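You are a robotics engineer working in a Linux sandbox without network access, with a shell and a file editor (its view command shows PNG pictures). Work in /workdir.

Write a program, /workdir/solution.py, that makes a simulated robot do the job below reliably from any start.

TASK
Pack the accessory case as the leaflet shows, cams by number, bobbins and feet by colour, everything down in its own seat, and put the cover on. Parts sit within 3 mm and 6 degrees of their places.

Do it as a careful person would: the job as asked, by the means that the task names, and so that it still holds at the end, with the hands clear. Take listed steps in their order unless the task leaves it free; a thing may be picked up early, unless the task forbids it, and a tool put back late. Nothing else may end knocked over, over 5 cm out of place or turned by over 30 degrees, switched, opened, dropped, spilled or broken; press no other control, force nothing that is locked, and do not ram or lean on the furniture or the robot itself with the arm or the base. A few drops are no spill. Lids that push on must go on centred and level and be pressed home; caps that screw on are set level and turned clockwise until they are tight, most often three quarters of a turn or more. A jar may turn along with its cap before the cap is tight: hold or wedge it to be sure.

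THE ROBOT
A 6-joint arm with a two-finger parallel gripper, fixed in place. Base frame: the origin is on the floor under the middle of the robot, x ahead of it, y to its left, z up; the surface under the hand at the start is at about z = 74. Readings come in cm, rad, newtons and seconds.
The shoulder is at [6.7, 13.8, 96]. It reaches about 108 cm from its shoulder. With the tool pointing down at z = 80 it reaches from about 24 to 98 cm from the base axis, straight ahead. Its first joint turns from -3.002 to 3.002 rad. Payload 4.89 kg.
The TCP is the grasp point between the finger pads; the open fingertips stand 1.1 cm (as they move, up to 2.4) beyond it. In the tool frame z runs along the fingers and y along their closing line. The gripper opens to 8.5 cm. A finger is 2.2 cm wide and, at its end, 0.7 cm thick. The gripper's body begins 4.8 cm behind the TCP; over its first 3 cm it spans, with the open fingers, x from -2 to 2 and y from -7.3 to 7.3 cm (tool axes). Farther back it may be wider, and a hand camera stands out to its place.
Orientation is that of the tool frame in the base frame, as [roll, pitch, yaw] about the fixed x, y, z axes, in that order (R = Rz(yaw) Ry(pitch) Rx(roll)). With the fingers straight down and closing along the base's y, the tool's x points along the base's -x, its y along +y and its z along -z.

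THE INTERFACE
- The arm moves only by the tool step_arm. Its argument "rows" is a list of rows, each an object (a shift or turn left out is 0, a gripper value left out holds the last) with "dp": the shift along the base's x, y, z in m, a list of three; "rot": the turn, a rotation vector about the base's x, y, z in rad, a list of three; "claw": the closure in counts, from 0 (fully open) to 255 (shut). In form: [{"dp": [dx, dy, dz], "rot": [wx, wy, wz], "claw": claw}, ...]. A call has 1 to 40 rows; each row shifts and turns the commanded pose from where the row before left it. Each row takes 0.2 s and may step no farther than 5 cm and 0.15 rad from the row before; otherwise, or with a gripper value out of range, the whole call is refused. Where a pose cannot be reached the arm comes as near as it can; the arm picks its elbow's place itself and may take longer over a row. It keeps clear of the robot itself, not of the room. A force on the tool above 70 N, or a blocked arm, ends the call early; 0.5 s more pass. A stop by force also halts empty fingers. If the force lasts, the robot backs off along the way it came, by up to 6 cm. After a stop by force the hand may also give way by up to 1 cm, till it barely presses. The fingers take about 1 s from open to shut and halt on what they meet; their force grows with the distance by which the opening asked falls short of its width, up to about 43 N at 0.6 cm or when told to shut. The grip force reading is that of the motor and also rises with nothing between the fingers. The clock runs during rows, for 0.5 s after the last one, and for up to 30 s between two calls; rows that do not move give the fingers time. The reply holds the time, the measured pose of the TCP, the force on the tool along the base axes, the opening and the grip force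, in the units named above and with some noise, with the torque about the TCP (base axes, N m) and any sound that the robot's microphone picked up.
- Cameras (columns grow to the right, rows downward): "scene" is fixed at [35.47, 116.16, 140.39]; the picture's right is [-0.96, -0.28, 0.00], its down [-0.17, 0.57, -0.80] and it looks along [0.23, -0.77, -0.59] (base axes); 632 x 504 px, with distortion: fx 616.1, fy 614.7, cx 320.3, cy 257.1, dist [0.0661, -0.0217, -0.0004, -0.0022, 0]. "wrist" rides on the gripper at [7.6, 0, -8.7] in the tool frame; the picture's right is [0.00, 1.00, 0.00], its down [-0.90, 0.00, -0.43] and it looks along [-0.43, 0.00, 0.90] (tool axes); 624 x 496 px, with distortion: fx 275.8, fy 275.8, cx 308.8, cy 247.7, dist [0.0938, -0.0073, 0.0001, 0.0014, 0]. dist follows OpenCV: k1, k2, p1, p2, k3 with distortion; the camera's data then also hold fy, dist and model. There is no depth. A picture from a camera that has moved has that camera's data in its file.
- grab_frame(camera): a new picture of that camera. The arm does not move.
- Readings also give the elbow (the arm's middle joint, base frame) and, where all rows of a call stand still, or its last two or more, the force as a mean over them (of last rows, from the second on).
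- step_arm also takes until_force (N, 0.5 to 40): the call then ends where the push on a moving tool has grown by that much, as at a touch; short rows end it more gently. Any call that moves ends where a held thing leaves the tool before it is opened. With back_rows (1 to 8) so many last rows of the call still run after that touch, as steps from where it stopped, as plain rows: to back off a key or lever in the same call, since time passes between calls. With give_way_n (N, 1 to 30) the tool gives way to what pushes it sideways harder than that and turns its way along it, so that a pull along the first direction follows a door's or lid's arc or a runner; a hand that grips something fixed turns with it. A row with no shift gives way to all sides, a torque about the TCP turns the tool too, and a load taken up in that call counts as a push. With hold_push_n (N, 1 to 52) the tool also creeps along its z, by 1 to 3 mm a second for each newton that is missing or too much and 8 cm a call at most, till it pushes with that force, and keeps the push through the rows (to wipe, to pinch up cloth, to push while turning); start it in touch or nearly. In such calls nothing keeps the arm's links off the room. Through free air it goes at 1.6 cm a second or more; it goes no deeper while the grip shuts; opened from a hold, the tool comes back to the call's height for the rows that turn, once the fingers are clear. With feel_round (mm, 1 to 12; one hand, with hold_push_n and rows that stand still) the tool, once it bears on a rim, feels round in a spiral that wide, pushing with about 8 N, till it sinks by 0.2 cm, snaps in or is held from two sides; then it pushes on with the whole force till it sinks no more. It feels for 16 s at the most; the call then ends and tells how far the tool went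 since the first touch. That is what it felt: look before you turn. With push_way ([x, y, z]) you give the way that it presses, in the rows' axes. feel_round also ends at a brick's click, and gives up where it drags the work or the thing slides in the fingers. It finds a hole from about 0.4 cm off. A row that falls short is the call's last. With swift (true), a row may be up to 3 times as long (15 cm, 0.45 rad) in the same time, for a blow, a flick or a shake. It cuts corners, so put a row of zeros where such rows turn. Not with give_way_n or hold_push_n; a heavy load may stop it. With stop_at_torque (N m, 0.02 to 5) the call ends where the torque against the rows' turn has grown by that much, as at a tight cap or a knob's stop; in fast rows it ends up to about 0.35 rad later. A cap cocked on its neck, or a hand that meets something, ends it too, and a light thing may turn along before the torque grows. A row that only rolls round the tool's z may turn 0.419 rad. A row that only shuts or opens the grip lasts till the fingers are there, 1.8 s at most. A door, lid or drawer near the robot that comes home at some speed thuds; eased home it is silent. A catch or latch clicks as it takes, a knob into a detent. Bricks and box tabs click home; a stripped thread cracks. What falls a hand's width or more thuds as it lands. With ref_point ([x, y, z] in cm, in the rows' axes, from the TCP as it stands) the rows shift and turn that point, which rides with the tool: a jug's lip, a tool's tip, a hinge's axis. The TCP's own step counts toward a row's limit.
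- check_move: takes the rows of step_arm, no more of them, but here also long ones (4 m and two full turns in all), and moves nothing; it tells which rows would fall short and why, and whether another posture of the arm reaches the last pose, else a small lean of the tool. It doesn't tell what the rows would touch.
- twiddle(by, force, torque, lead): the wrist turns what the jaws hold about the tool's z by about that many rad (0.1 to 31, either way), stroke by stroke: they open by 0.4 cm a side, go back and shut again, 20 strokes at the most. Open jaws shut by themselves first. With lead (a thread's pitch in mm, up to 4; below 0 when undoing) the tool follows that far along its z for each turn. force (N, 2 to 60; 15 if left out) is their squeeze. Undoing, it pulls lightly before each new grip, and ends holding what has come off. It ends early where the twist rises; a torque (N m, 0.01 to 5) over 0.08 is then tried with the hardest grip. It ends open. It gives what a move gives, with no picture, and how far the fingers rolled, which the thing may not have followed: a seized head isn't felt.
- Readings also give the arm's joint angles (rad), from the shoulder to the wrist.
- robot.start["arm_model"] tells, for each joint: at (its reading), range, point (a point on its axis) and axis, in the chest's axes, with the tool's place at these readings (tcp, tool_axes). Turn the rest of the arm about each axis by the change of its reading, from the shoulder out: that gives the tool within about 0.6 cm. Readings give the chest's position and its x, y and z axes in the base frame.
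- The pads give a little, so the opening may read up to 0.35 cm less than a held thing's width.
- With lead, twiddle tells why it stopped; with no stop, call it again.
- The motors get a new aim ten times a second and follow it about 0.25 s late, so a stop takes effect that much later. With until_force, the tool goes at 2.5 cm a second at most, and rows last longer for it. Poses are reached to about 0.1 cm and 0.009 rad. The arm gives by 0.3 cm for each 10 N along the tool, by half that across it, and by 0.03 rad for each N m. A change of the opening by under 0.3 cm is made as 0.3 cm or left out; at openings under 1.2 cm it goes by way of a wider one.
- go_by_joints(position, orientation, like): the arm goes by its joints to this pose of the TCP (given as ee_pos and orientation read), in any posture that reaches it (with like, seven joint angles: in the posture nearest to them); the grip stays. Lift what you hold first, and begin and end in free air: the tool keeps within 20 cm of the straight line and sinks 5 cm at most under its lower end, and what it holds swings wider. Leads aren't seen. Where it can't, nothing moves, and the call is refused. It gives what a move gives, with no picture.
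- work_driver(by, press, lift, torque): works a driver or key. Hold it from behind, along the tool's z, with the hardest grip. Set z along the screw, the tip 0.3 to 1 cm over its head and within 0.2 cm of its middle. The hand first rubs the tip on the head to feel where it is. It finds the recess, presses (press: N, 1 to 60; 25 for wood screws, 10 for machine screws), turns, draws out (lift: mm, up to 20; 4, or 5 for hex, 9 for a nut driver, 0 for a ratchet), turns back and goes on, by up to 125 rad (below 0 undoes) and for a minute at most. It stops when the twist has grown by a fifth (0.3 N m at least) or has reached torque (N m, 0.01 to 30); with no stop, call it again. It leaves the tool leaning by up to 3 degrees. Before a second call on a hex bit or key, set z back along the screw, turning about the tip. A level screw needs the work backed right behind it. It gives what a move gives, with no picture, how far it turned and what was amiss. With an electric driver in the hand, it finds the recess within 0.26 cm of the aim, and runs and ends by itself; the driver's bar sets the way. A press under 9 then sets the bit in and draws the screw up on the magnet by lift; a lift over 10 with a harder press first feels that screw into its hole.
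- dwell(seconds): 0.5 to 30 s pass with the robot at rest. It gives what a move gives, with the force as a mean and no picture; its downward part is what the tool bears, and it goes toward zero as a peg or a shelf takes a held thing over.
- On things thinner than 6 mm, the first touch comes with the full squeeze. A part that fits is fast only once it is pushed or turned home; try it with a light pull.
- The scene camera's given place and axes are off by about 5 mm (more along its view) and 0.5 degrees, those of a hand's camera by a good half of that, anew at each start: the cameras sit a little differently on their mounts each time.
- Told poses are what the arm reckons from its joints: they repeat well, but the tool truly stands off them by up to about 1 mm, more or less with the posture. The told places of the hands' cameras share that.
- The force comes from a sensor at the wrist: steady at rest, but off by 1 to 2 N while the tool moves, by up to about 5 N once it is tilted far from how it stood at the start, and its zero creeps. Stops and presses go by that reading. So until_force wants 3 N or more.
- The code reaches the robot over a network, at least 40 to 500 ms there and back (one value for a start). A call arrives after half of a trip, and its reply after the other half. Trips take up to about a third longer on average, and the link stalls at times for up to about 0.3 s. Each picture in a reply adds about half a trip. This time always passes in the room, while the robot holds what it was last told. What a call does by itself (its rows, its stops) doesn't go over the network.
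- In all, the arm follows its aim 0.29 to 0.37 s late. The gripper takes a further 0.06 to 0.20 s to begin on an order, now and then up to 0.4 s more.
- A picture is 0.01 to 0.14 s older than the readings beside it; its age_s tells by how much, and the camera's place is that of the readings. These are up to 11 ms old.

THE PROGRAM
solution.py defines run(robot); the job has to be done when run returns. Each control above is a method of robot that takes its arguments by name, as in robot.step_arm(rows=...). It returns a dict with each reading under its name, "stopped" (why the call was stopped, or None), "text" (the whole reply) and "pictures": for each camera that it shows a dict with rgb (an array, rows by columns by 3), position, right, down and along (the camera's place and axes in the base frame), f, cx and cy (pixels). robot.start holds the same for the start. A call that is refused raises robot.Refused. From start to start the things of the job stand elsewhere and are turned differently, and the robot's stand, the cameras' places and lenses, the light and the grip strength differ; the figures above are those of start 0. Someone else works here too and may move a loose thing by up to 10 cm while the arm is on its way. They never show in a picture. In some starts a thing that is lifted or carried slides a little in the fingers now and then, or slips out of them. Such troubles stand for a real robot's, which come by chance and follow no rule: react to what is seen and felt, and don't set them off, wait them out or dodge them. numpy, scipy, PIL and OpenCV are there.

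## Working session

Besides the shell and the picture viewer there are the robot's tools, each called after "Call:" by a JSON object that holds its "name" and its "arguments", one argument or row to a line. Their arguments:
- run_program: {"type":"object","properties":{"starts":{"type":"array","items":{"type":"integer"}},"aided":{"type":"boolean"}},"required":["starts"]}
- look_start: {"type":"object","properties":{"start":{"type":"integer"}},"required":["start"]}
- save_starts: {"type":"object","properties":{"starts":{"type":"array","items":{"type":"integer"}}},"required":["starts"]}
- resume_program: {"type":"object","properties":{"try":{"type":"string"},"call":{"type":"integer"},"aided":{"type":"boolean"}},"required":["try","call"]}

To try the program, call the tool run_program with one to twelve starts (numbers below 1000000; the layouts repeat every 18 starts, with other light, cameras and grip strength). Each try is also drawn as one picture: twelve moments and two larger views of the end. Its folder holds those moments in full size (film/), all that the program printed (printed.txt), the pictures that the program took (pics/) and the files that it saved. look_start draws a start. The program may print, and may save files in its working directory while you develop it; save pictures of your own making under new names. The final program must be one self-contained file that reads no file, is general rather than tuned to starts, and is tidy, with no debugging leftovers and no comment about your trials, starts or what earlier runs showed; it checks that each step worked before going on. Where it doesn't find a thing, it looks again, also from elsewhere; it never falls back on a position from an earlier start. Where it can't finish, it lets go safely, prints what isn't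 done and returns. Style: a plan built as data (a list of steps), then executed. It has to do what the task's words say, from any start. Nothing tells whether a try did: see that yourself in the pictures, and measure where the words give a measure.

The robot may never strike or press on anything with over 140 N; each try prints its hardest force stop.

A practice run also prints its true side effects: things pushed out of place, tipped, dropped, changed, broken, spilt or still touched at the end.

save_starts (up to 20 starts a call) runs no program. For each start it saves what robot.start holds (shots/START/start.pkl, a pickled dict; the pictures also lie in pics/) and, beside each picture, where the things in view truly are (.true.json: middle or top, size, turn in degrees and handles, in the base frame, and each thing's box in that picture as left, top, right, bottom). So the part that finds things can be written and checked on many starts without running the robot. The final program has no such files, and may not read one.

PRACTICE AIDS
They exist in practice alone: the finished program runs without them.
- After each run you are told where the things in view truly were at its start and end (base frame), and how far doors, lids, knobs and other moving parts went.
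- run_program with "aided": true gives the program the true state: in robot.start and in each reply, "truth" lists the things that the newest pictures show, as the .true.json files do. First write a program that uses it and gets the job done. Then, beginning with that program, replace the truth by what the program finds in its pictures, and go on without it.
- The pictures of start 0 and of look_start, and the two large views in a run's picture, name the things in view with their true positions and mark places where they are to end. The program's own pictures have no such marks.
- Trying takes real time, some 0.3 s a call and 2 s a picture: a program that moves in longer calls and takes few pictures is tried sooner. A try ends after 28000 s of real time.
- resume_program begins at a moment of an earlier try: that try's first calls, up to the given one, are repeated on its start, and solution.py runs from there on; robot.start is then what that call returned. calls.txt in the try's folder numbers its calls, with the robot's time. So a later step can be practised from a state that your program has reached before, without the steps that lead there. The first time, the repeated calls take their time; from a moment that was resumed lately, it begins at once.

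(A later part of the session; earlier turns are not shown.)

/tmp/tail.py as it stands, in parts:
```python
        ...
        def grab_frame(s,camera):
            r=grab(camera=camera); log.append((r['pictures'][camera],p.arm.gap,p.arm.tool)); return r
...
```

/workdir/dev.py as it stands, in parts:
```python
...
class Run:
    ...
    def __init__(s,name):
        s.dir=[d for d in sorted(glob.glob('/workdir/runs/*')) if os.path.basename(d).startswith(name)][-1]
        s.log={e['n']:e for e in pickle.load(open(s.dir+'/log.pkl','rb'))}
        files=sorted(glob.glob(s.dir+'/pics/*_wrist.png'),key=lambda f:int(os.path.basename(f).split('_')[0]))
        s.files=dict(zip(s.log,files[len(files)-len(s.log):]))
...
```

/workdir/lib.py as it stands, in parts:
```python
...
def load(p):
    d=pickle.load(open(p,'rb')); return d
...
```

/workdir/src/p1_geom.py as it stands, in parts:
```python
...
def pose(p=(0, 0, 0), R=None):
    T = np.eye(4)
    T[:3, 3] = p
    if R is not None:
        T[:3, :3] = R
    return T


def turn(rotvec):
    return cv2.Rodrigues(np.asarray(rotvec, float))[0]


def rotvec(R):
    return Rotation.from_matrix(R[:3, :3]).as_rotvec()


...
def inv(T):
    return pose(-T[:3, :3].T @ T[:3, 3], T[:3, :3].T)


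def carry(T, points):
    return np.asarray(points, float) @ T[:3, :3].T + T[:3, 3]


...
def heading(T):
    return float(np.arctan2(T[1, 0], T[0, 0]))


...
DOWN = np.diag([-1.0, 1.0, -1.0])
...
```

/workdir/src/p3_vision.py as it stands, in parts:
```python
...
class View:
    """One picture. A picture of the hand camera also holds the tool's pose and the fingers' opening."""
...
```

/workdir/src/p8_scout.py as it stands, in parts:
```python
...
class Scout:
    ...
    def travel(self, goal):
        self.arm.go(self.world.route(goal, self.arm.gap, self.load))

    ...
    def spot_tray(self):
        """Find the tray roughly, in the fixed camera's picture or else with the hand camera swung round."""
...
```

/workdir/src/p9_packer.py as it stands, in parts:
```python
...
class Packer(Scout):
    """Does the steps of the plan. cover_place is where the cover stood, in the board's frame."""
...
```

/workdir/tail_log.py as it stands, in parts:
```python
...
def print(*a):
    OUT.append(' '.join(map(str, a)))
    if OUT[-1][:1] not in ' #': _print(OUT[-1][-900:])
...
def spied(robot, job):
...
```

```bash
cd /workdir && sed -i "s|if os.path.basename(d).startswith(name)\]\[-1\]|if os.path.basename(d).startswith(name)][0]|" dev.py; ls runs/017_start6/pics | sed -n 100,104p; cat runs/017_start6/pics/$(ls runs/017_start6/pics | grep json | sed -n 60p); echo; python - <<'E'
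import pickle
s=pickle.load(open('shots/6/start.pkl','rb')); p=s['pictures']['wrist']
print({k:(v.tolist() if hasattr(v,'tolist') else v) for k,v in p.items() if k!='rgb'})
E
sed -n 311,313p runs/017_start6/calls.txt | cut -c1-400
```

```text
184_wrist.png
189_wrist.json
189_wrist.png
192_wrist.json
192_wrist.png
{"position": [74.36, 28.72, 93.01], "right": [-1.0, 0.0043, 0.0008], "down": [0.0043, 0.902, 0.4316], "along": [0.0012, 0.4316, -0.902], "f": 275.8, "cx": 308.8, "cy": 247.7, "fy": 275.8, "dist": [0.0938, -0.0073, 0.0001, 0.0014, 0], "model": "radial", "age_s": 0.048}
{'position': [32.95, 25.66, 116.47], 'right': [-0.004, 1.0, -0.0007], 'down': [0.9019, 0.0039, 0.432], 'along': [0.432, 0.0012, -0.9019], 'f': 275.8, 'cx': 308.8, 'cy': 247.7, 'fy': 275.8, 'dist': [0.0938, -0.0073, 0.0001, 0.0014, 0.0], 'model': 'radial', 'age_s': 0.028}
311 609.0 s grab_frame
312 610.4 s step_arm
313 613.7 s step_arm
```

```bash
cd /workdir && cat > tail_c.py <<'E'
def job(robot):
    p = Packer(robot); p.spot_tray(); arm = p.arm; out = []
    tray = p.world.pose('tray')
    out.append((robot.start['ee_pos'], robot.start['orientation'], robot.start['joint angles'], View(robot.start['pictures']['wrist']).camera, arm.tool))
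    for at in ((0, 0, 14), (-10, 0, 14), (15, -5, 14)):
        for yaw in (0, 0.8, 1.57, 2.4, 3.1, -0.8, -1.57, -2.4):
            try: p.travel(pose(carry(tray, at), turn(Z * yaw) @ DOWN))
            except Trouble as t: print(t); continue
            r = robot.grab_frame(camera='wrist')
            out.append((r['ee_pos'], r['orientation'], r['joint angles'], View(r['pictures']['wrist']).camera, arm.tool))
    pickle.dump(out, open('m.pkl', 'wb'))
def run(robot): spied(robot, job)
E
./mk tail_log.py tail_c.py
```

```text
(no output)
```

Call:
{"name": "run_program", "arguments": {
  "starts": [6]
}}

```text
start 6: the program ran to its end; ended at 5 s after 2 calls; force stops 0; side effects: none; picture: runs/018_start6/film.png
truly, at the start (base frame, cm): stitch cam middle [81.0, 10.5, 76.2], turned -90.0 degrees; stitch cam middle [74.5, 17.5, 76.2], turned -90.0 degrees; stitch cam middle [74.5, 3.5, 76.2], turned -90.0 degrees; stitch cam middle [68.0, 10.5, 76.2], turned -90.0 degrees; stitch cam middle [81.0, 17.5, 76.2], turned -90.0 degrees; wound bobbin middle [68.0, 3.5, 76.2], turned -90.0 degrees; wound bobbin middle [68.0, 17.5, 76.2], turned -90.0 degrees; wound bobbin middle [81.0, 3.5, 76.2], turned -90.0 degrees; wound bobbin middle [74.5, 10.5, 76.2], turned -90.0 degrees; zigzag foot middle [60.9, 48.7, 75.2], turned 81.0 degrees; roller foot middle [68.0, 61.8, 76.4], turned -49.0 degrees; glide foot middle [62.2, 39.6, 75.2], turned 146.0 degrees; waxed thread reel middle [92.3, 23.5, 77.3], turned -60.0 degrees; oiler middle [77.8, -3.4, 77.8], turned -99.0 degrees; needle tube middle [98.0, 9.5, 74.7], turned -91.0 degrees; race brush middle [67.6, 71.1, 75.9], turned 36.0 degrees
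truly, at the end (base frame, cm): stitch cam middle [81.0, 10.5, 76.2], turned -90.0 degrees; stitch cam middle [74.5, 17.5, 76.2], turned -90.0 degrees; stitch cam middle [74.5, 3.5, 76.2], turned -90.0 degrees; stitch cam middle [68.0, 10.5, 76.2], turned -90.0 degrees; stitch cam middle [81.0, 17.5, 76.2], turned -90.0 degrees; wound bobbin middle [68.0, 3.5, 76.2], turned -90.0 degrees; wound bobbin middle [68.0, 17.5, 76.2], turned -90.0 degrees; wound bobbin middle [81.0, 3.5, 76.2], turned -90.0 degrees; wound bobbin middle [74.5, 10.5, 76.2], turned -90.0 degrees; zigzag foot middle [60.9, 48.7, 75.2], turned 81.0 degrees; roller foot middle [68.0, 61.8, 76.4], turned -49.0 degrees; glide foot middle [62.2, 39.6, 75.2], turned 146.0 degrees; waxed thread reel middle [92.3, 23.5, 77.3], turned -60.0 degrees; oiler middle [77.8, -3.4, 77.8], turned -99.0 degrees; needle tube middle [98.0, 9.5, 74.7], turned -91.0 degrees; race brush middle [67.6, 71.1, 75.9], turned 36.0 degrees
Traceback (most recent call last):
  File "solution.py", line 2045, in spied
    try: job(SPY)
         ~~~^^^^^
  File "solution.py", line 2059, in job
    out.append((r['ee_pos'], r['orientation'], r['joint angles'], View(r['pictures']['wrist']).camera, arm.tool))
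                ~^^^^^^^^^^
KeyError: 'ee_pos'

calls 2 pics 1 cpu 1
```

```bash
cd /workdir && cat > t1.py <<'E'
from dev import *
np.set_printoptions(precision=3)
out=pickle.load(open(sorted(glob.glob('runs/018*'))[0]+'/m.pkl','rb'))
for p,o,j,C,T0 in out:
    T=pose(p,Rotation.from_euler('xyz',o).as_matrix()); M=inv(T)@C
    if p is out[0][0]: M0=M
    print(np.array(p),'yaw %4.0f'%np.degrees(heading(T)),'vs last',(T-T0)[:3,3],'mount',(M-M0)[:3,3],1000*rotvec(M@inv(M0)))
E
python t1.py
```

```text
Traceback (most recent call last):
  File "/workdir/t1.py", line 3, in <module>
    out=pickle.load(open(sorted(glob.glob('runs/018*'))[0]+'/m.pkl','rb'))
                    ~~~~^^^^^^^^^^^^^^^^^^^^^^^^^^^^^^^^^^^^^^^^^^^^^^^^^
FileNotFoundError: [Errno 2] No such file or directory: 'runs/018_start6/m.pkl'
```

```bash
cd /workdir && sed -i "s/            out.append((r\['ee_pos'\], r\['orientation'\], r\['joint angles'\], View/            d = robot.dwell(seconds=0.5); out.append((d['ee_pos'], d['orientation'], d['joint angles'], View/" tail_c.py && ./mk tail_log.py tail_c.py
```

```text
(no output)
```

Call:
{"name": "run_program", "arguments": {
  "starts": [6]
}}

```text
start 6: the program ran to its end; ended at 123 s after 72 calls; force stops 0; side effects: none; picture: runs/019_start6/film.png
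truly, at the start (base frame, cm): stitch cam middle [81.0, 10.5, 76.2], turned -90.0 degrees; stitch cam middle [74.5, 17.5, 76.2], turned -90.0 degrees; stitch cam middle [74.5, 3.5, 76.2], turned -90.0 degrees; stitch cam middle [68.0, 10.5, 76.2], turned -90.0 degrees; stitch cam middle [81.0, 17.5, 76.2], turned -90.0 degrees; wound bobbin middle [68.0, 3.5, 76.2], turned -90.0 degrees; wound bobbin middle [68.0, 17.5, 76.2], turned -90.0 degrees; wound bobbin middle [81.0, 3.5, 76.2], turned -90.0 degrees; wound bobbin middle [74.5, 10.5, 76.2], turned -90.0 degrees; zigzag foot middle [60.9, 48.7, 75.2], turned 81.0 degrees; roller foot middle [68.0, 61.8, 76.4], turned -49.0 degrees; glide foot middle [62.2, 39.6, 75.2], turned 146.0 degrees; waxed thread reel middle [92.3, 23.5, 77.3], turned -60.0 degrees; oiler middle [77.8, -3.4, 77.8], turned -99.0 degrees; needle tube middle [98.0, 9.5, 74.7], turned -91.0 degrees; race brush middle [67.6, 71.1, 75.9], turned 36.0 degrees
truly, at the end (base frame, cm): stitch cam middle [81.0, 10.5, 76.2], turned -90.0 degrees; stitch cam middle [74.5, 17.5, 76.2], turned -90.0 degrees; stitch cam middle [74.5, 3.5, 76.2], turned -90.0 degrees; stitch cam middle [68.0, 10.5, 76.2], turned -90.0 degrees; stitch cam middle [81.0, 17.5, 76.2], turned -90.0 degrees; wound bobbin middle [68.0, 3.5, 76.2], turned -90.0 degrees; wound bobbin middle [68.0, 17.5, 76.2], turned -90.0 degrees; wound bobbin middle [81.0, 3.5, 76.2], turned -90.0 degrees; wound bobbin middle [74.5, 10.5, 76.2], turned -90.0 degrees; zigzag foot middle [60.9, 48.7, 75.2], turned 81.0 degrees; roller foot middle [68.0, 61.8, 76.4], turned -49.0 degrees; glide foot middle [62.2, 39.6, 75.2], turned 146.0 degrees; waxed thread reel middle [92.3, 23.5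, 77.3], turned -60.0 degrees; oiler middle [77.8, -3.4, 77.8], turned -99.0 degrees; needle tube middle [98.0, 9.5, 74.7], turned -91.0 degrees; race brush middle [67.6, 71.1, 75.9], turned 36.0 degrees
calls 72 pics 24 cpu 2
```

```bash
cd /workdir && sed -i 's/018/019/' t1.py && python t1.py
```

```text
[ 40.55  25.7  107.74] yaw -180 vs last [0. 0. 0.] mount [0. 0. 0.] [0. 0. 0.]
[74.12 35.14 90.85] yaw -180 vs last [-0.01  0.    0.01] mount [ 0.03  -0.009  0.04 ] [-2.542  0.    -0.069]
[74.13 35.14 90.86] yaw -134 vs last [0. 0. 0.] mount [ 0.066 -0.025  0.02 ] [-1.647  0.405  0.385]
[74.14 35.14 90.89] yaw  -90 vs last [0.   0.   0.01] mount [0.077 0.029 0.035] [ 0.1   -0.884  0.768]
[74.13 35.15 90.87] yaw  -43 vs last [-0.01  0.    0.  ] mount [0.082 0.013 0.005] [-1.141  0.294 -0.474]
[74.15 35.15 90.88] yaw   -2 vs last [0.   0.01 0.  ] mount [0.074 0.056 0.02 ] [-1.255 -1.697  0.606]
[74.12 35.22 90.87] yaw  134 vs last [0. 0. 0.] mount [ 0.027  0.011 -0.015] [-1.258  0.352 -0.117]
[74.12 35.22 90.87] yaw   90 vs last [ 0.    0.   -0.01] mount [0.035 0.026 0.01 ] [-1.391 -0.799  0.641]
[74.14 35.22 90.88] yaw   43 vs last [0.   0.01 0.  ] mount [0.053 0.061 0.018] [-0.533  0.033  1.476]
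[74.09 45.22 90.87] yaw  180 vs last [0.   0.   0.01] mount [-0.012 -0.001  0.005] [-2.203  1.069  0.49 ]
[74.08 45.2  90.86] yaw -134 vs last [ 0.    0.   -0.01] mount [ 0.053 -0.025 -0.002] [-0.679 -0.267  0.277]
[74.07 45.19 90.85] yaw  -90 vs last [0. 0. 0.] mount [ 0.071 -0.021  0.003] [-1.445 -0.446  0.635]
[74.07 45.19 90.84] yaw  -43 vs last [0.   0.   0.01] mount [0.11  0.024 0.015] [-1.086 -0.235  0.417]
[74.07 45.18 90.86] yaw   -2 vs last [0. 0. 0.] mount [0.105 0.042 0.01 ] [-1.043 -1.215 -1.155]
[74.08 45.19 90.85] yaw  134 vs last [0. 0. 0.] mount [-0.018  0.063 -0.   ] [-1.143  0.925  1.437]
[74.08 45.19 90.86] yaw   90 vs last [0. 0. 0.] mount [0.018 0.05  0.005] [-0.854  0.008  0.334]
[74.06 45.19 90.85] yaw   42 vs last [0. 0. 0.] mount [0.056 0.069 0.   ] [-0.863 -0.707  0.667]
[68.84 20.18 90.84] yaw -180 vs last [ 0.    0.02 -0.01] mount [0.032 0.003 0.006] [-1.459 -0.455  0.696]
[68.85 20.17 90.85] yaw -134 vs last [0. 0. 0.] mount [ 0.049  0.015 -0.007] [-1.169 -0.216  0.925]
[68.85 20.18 90.86] yaw  -90 vs last [0. 0. 0.] mount [ 0.077  0.012 -0.015] [-0.305 -0.346  0.137]
[68.86 20.18 90.88] yaw  -43 vs last [0. 0. 0.] mount [0.077 0.017 0.01 ] [-2.067 -1.035 -0.164]
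[68.87 20.19 90.81] yaw   -3 vs last [0.01 0.   0.  ] mount [ 0.081  0.012 -0.018] [-1.731 -0.456 -0.41 ]
[68.87 20.21 90.87] yaw  134 vs last [0. 0. 0.] mount [ 0.02   0.049 -0.015] [-0.662  1.129  0.832]
[68.87 20.22 90.87] yaw   90 vs last [-0.01  0.   -0.01] mount [ 0.035  0.064 -0.02 ] [-0.358 -0.467  0.745]
[68.85 20.17 90.88] yaw   43 vs last [0. 0. 0.] mount [0.07  0.069 0.006] [-0.637 -0.021  0.483]
```

```bash
cd /workdir && ./sec 017_start7 '# pack grey' '# pack brass' | grep -v 'feel stop' | head -60; ./sec 017_start7 '# pack brush' '# pack reel' | grep -v 'feel stop\|follow_load' | head -40;  ./sec 017_start7 '# close' 'calls' | head -30
```

```text
# pack grey foot t432 [195]
    plan grey foot onto board open 2.30 grip [0.9  0.   2.33] lean 49/30 skew 0 [195 0.1s]
    track grey foot 0.73 moved [-0.01  0.03] -0.0 [198 0.0s]
    fingers asked -0.10 gap 0.87 force 41 F [ 1.6  0.5 -1. ] [201 0.0s]
    track grey foot 0.61 moved [0.22 0.07] 0.0 [202 0.0s]
    search grey foot 0.69 [81.79 11.03 76.49] yaw 104.9 tilt 0  [213 0.6s]
    inspect grey foot [81.85 11.01 76.84] [81.79 11.03 76.49] yaw 104.9 tilt 0 [213 0.8s]
    plan grey foot onto tray open 2.30 grip [0.   0.   1.58] lean 0/0 skew 0 [213 0.0s]
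    track grey foot 0.74 moved [ 0.04 -0.  ] -0.3 [216 0.0s]
    fingers asked -0.10 gap 0.91 force 41 F [-0.6  0.7  0.5] [219 0.0s]
    track grey foot 0.78 moved [0.03 0.01] 0.0 [220 0.0s]
    follow_load  still 0.81 free 0.82 n41 [-0.   -0.01  0.02  0.   -0.01  0.  ] [223 0.1s]
    lower short 0.41 miss [-0.    0.06] F [0.1 0.5 0.5] [230 0.0s]
    follow_load  still 0.46 free 0.81 n43 [-0.   -0.    0.04  0.   -0.05  0.  ] [232 0.1s]
    lower short 0.35 miss [-0.    0.04] F [-0.2  0.1  0.6] [236 0.0s]
    follow_load  still 0.45 free 0.88 n49 [-0.    0.    0.04 -0.   -0.06  0.  ] [238 0.1s]
    lower short 0.25 miss [-0.05  0.01] F [-0.7  0.5  0.5] [245 0.0s]
    follow_load SLID still 0.33 free 0.73 n49 [ 0.    0.    0.04 -0.   -0.08 -0.  ] [247 0.1s]
    lower short 0.42 miss [ 0.03 -0.05] F [-0.4  0.1  0.5] [251 0.0s]
    follow_load  still 0.66 free 0.74 n49 [-0.   -0.    0.01  0.   -0.02  0.  ] [253 0.1s]
    lower short 0.45 miss [0.   0.01] F [0.1 0.5 1.1] [257 0.0s]
    follow_load  still 0.67 free 0.73 n49 [-0.   -0.   -0.01  0.   -0.01  0.  ] [259 0.1s]
    lower short 0.46 miss [0.01 0.03] F [-0.6 -0.7  0.9] [265 0.0s]
    follow_load  still 0.69 free 0.74 n49 [-0.   -0.    0.    0.   -0.01  0.  ] [267 0.1s]
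    lower short 0.45 miss [-0.01  0.02] F [0.1 0.7 1.1] [272 0.0s]
    follow_load  still 0.70 free 0.74 n49 [-0.   -0.    0.01  0.   -0.01  0.  ] [274 0.1s]
    lower short 0.35 miss [0.   0.01] F [-0.6  0.8 -0.2] [278 0.0s]
grey foot: it does not go into its seat
    search grey foot 0.71 [63.8  54.98 76.49] yaw -89.7 tilt 0  [291 0.7s]
    inspect grey foot [63.83 55.   76.49] [63.8  54.98 76.49] yaw -89.7 tilt 0 [291 1.0s]
    plan grey foot onto tray open 2.30 grip [0.   0.   1.58] lean 0/0 skew 0 [291 0.0s]
    track grey foot 0.68 moved [-0.03 -0.02] 0.6 [294 0.0s]
    fingers asked -0.10 gap 0.91 force 41 F [-0.8  0.3 -0.2] [297 0.0s]
    track grey foot 0.72 moved [ 0.01 -0.03] 0.0 [298 0.0s]
    follow_load  still 0.63 free 0.68 n104 [-0.    0.02 -0.09 -0.   -0.09  0.  ] [301 0.1s]
    lower short -0.00 miss [ 0.   -0.08] F [0.1 0.6 1.4] [310 0.0s]
    track grey foot 0.72 moved [ 0.04 -0.08] 1.4 [314 0.0s]
    confirm grey foot True [314 0.0s]
# pack brass foot t675 [314]
# pack brush t755 [351]
    plan brush onto tray open 2.40 grip [0.   0.   2.33] lean 0/0 skew 0 [351 0.1s]
    track brush 0.80 moved [-0.03  0.04] -1.2 [357 0.0s]
    fingers asked 0.00 gap 0.99 force 41 F [-0.4 -0.2  0.6] [360 0.0s]
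    track brush 0.79 moved [-0.02 -0.01] -0.0 [361 0.0s]
    lower short 0.33 miss [ 0.04 -0.03] F [-0.3 -0.3  1.2] [368 0.0s]
    lower short 0.35 miss [0.01 0.03] F [-1.3 -0.1  0.4] [374 0.0s]
    lower short 0.35 miss [-0.03  0.01] F [-0.5 -0.7  0.3] [380 0.0s]
    lower short 0.34 miss [ 0.04 -0.05] F [-0.5  0.2 -0.1] [387 0.0s]
    lower short 0.84 miss [-0. -0.] F [-0.5  0.   0.2] [394 0.0s]
    lower short 0.37 miss [ 0.01 -0.01] F [-0.2 -0.3  1.1] [400 0.0s]
    lower short 0.83 miss [-0.04  0.04] F [-0.3 -0.9  0.8] [406 0.0s]
    lower short 0.83 miss [-0.06 -0.01] F [-0.4 -0.1  0.2] [414 0.0s]
brush: it does not go into its seat
    search brush 0.71 [81.82 12.98 75.99] yaw -91.1 tilt 0  [427 1.0s]
    inspect brush [81.85 13.01 75.99] [81.82 12.98 75.99] yaw -91.1 tilt 0 [427 1.2s]
    plan brush onto tray open 2.40 grip [0.   0.   2.33] lean 0/0 skew 0 [427 0.1s]
    track brush 0.78 moved [-0.06  0.02] 1.0 [430 0.0s]
    fingers asked 0.00 gap 0.99 force 41 F [-0.7  0.4  0.7] [433 0.0s]
    track brush 0.70 moved [ 0.   -0.05] 0.0 [434 0.0s]
    lower short -0.02 miss [ 0.04 -0.03] F [-0.3  0.2  1.1] [444 0.0s]
    track brush 0.74 moved [-0.05 -0.05] 0.5 [448 0.0s]
    confirm brush True [448 0.0s]
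# pack reel t947 [448]
# close  t1079 [510]
    plan cover onto tray open 3.00 grip [0.   0.   1.28] lean 15/15 skew 0 [510 0.2s]
    big cover 0.09 n364 moved [ 0.03  0.35 -0.  ] -0.44 [513]
    track cover 0.09 moved [0.06 0.34] -0.8 [513 0.0s]
cover: it is not where it was
    big cover 0.82 n1205 moved [-0.71  0.27  0.  ] 1.48 [519]
    find_cover [66.63 59.78 79.99] yaw 90.3 tilt 0 [519 0.8s]
    plan cover onto tray open 3.00 grip [0.   0.   1.28] lean 0/0 skew 0 [519 0.0s]
    track cover 0.68 moved [0.01 0.02] -0.1 [522 0.0s]
    fingers asked 0.60 gap 1.60 force 39 F [ 0.1 -0.1  0.7] [525 0.0s]
    track cover 0.61 moved [ 0.   -0.04] -0.0 [526 0.0s]
    follow_load SLID still 0.30 free 0.71 n335 [ 0.01 -0.02  0.33 -0.   -0.01  0.  ] [531 0.3s]
    feel stop 0.30 short, F [-0.8  0.6 -2. ] M [ 0.16 -0.1   0.06] [535 0.0s]
    lower short 0.05 miss [0.02 0.05] F [-0.8  0.6 -2. ] [535 0.0s]
    feel stop 1.30 short, F [-0.2 -0.2 -2.6] M [ 0.09 -0.28 -0.06] [536 0.0s]
    gauge cover 0.84 off [ 0.04 -0.02  0.02] [   0.31    0.29 -179.9 ] [546 0.1s]
    big cover 0.46 n1195 moved [-0.31  0.02  0.  ] -1.33 [546]
    big cover 0.84 n1197 moved [-0.43 -0.03 -0.69] -1.51 [546]
    big cover 0.84 n1197 moved [ 0.07 -0.03 -2.69] -1.51 [546]
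    find_cover [69.4  33.99 80.8 ] yaw 90.2 tilt 0 [546 2.5s]
The case is packed and its cover is on.
calls 547 pics 115 cpu 69
```

```bash
cd /workdir && ./sec 017_start17 '# pack brass' '# pack white' | grep -v 'feel stop' | head -30; ./sec 017_start17 '# pack brush' '# pack reel' | grep -v 'feel stop' | head -40; for s in 1 4 6 7 8 17; do grep -c 'lower short' runs/017_start$s/trace.txt; grep SLID runs/017_start$s/trace.txt; done
```

```text
# pack brass foot t563 [254]
    plan brass foot onto board open 2.20 grip [-0.9   0.    2.08] lean 54/30 skew 0 [254 0.1s]
    track brass foot 0.82 moved [ 0.01 -0.08] 0.1 [258 0.0s]
    fingers asked -0.20 gap 0.92 force 30 F [ 0.2 -0.1  0.2] [261 0.0s]
    track brass foot 0.76 moved [-0.03 -0.01] 0.0 [262 0.0s]
    search brass foot 0.67 [58.93 40.92 76.42] yaw 118.3 tilt 0  [275 1.2s]
    inspect brass foot [58.81 41.15 76.58] [58.93 40.92 76.42] yaw 118.3 tilt 0 [275 1.4s]
    plan brass foot onto tray open 2.30 grip [0.   0.   1.58] lean 0/0 skew 0 [275 0.0s]
    track brass foot 0.74 moved [-0.01 -0.03] -0.4 [278 0.0s]
    fingers asked -0.10 gap 0.88 force 30 F [ 0.6 -0.1  0.9] [281 0.0s]
    track brass foot 0.65 moved [0.02 0.01] -0.0 [282 0.0s]
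    follow_load  still 0.75 free 0.75 n53 [-0.01  0.   -0.02 -0.    0.    0.  ] [285 0.1s]
    lower short -0.01 miss [0.03 0.03] F [-0.3  0.5  4.8] [290 0.0s]
    track brass foot 0.79 moved [-0.01  0.06] 1.3 [294 0.0s]
    confirm brass foot True [294 0.0s]
# pack white foot t662 [294]
# pack brush t726 [337]
    plan brush onto tray open 2.40 grip [0.   0.   2.33] lean 15/15 skew 0 [337 0.3s]
    track brush 0.68 moved [-0.02 -0.07] -2.4 [340 0.0s]
    fingers asked 0.00 gap 1.00 force 30 F [0.3 0.6 1.2] [343 0.0s]
    track brush 0.72 moved [-0.09 -0.04] 0.0 [344 0.0s]
    follow_load  still 0.77 free 0.77 n83 [ 0.   -0.02 -0.03  0.   -0.01 -0.  ] [347 0.1s]
    lower short 0.43 miss [0.03 0.01] F [0.  0.4 0.7] [352 0.0s]
    follow_load  still 0.79 free 0.80 n84 [ 0.01 -0.01 -0.05  0.    0.01 -0.  ] [354 0.1s]
    lower short 0.43 miss [0.   0.02] F [ 0.5 -0.1  0.7] [358 0.0s]
    follow_load  still 0.81 free 0.81 n84 [ 0.01 -0.01 -0.05  0.    0.   -0.  ] [360 0.1s]
    lower short 0.44 miss [ 0.06 -0.03] F [0.1 0.5 0.8] [365 0.0s]
    follow_load  still 0.81 free 0.83 n83 [ 0.01 -0.01 -0.06  0.    0.01 -0.  ] [367 0.1s]
    lower short 0.41 miss [ 0.02 -0.  ] F [0.6 0.2 1. ] [372 0.0s]
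    follow_load  still 0.80 free 0.80 n83 [-0.   -0.01 -0.03  0.   -0.   -0.  ] [374 0.1s]
    lower short 0.44 miss [-0.04  0.  ] F [0.8 0.6 0.4] [378 0.0s]
    follow_load  still 0.65 free 0.71 n65 [-0.   -0.03 -0.02  0.   -0.   -0.  ] [380 0.1s]
    lower short 0.42 miss [ 0.06 -0.  ] F [-0.1  0.1  0.9] [384 0.0s]
    follow_load  still 0.84 free 0.84 n82 [ 0.   -0.01 -0.03  0.   -0.   -0.  ] [386 0.1s]
    lower short 0.42 miss [-0.03  0.01] F [0.3 0.5 0.7] [391 0.0s]
    follow_load  still 0.80 free 0.80 n83 [ 0.01 -0.02 -0.06  0.    0.01 -0.  ] [393 0.1s]
    lower short 0.36 miss [0.04 0.01] F [0.  0.4 0.5] [397 0.0s]
brush: it does not go into its seat
    search brush 0.67 [58.79 41.31 75.92] yaw -89.9 tilt 0  [410 1.0s]
    inspect brush [58.81 41.15 75.92] [58.79 41.31 75.92] yaw -89.9 tilt 0 [410 1.2s]
    plan brush onto tray open 2.40 grip [0.   0.   2.33] lean 0/0 skew 0 [410 0.1s]
    track brush 0.75 moved [-0.01  0.01] 0.2 [413 0.0s]
    fingers asked 0.00 gap 1.00 force 30 F [0.3 0.3 0.8] [416 0.0s]
    track brush 0.78 moved [-0.03 -0.03] -0.0 [417 0.0s]
    follow_load  still 0.76 free 0.84 n130 [-0.01  0.01 -0.02 -0.   -0.03  0.  ] [420 0.1s]
    lower short 0.00 miss [-0.01  0.03] F [0.3 0.3 2. ] [424 0.0s]
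    track brush 0.74 moved [-0.08  0.03] 0.0 [428 0.1s]
    confirm brush True [428 0.1s]
# pack reel t880 [428]
17
    follow_load SLID still 0.53 free 0.66 n54 [ 0.   -0.   -0.06  0.   -0.09 -0.  ] [237 0.1s]
18
    follow_load SLID still 0.36 free 0.47 n89 [ 0.   -0.01 -0.01 -0.   -0.12 -0.  ] [76 0.1s]
22
33
    follow_load SLID still 0.33 free 0.73 n49 [ 0.    0.    0.04 -0.   -0.08 -0.  ] [247 0.1s]
    follow_load SLID still 0.72 free 0.82 n118 [ 0.    0.01 -0.13  0.   -0.09  0.  ] [364 0.1s]
    follow_load SLID still 0.30 free 0.71 n335 [ 0.01 -0.02  0.33 -0.   -0.01  0.  ] [531 0.3s]
22
30
```

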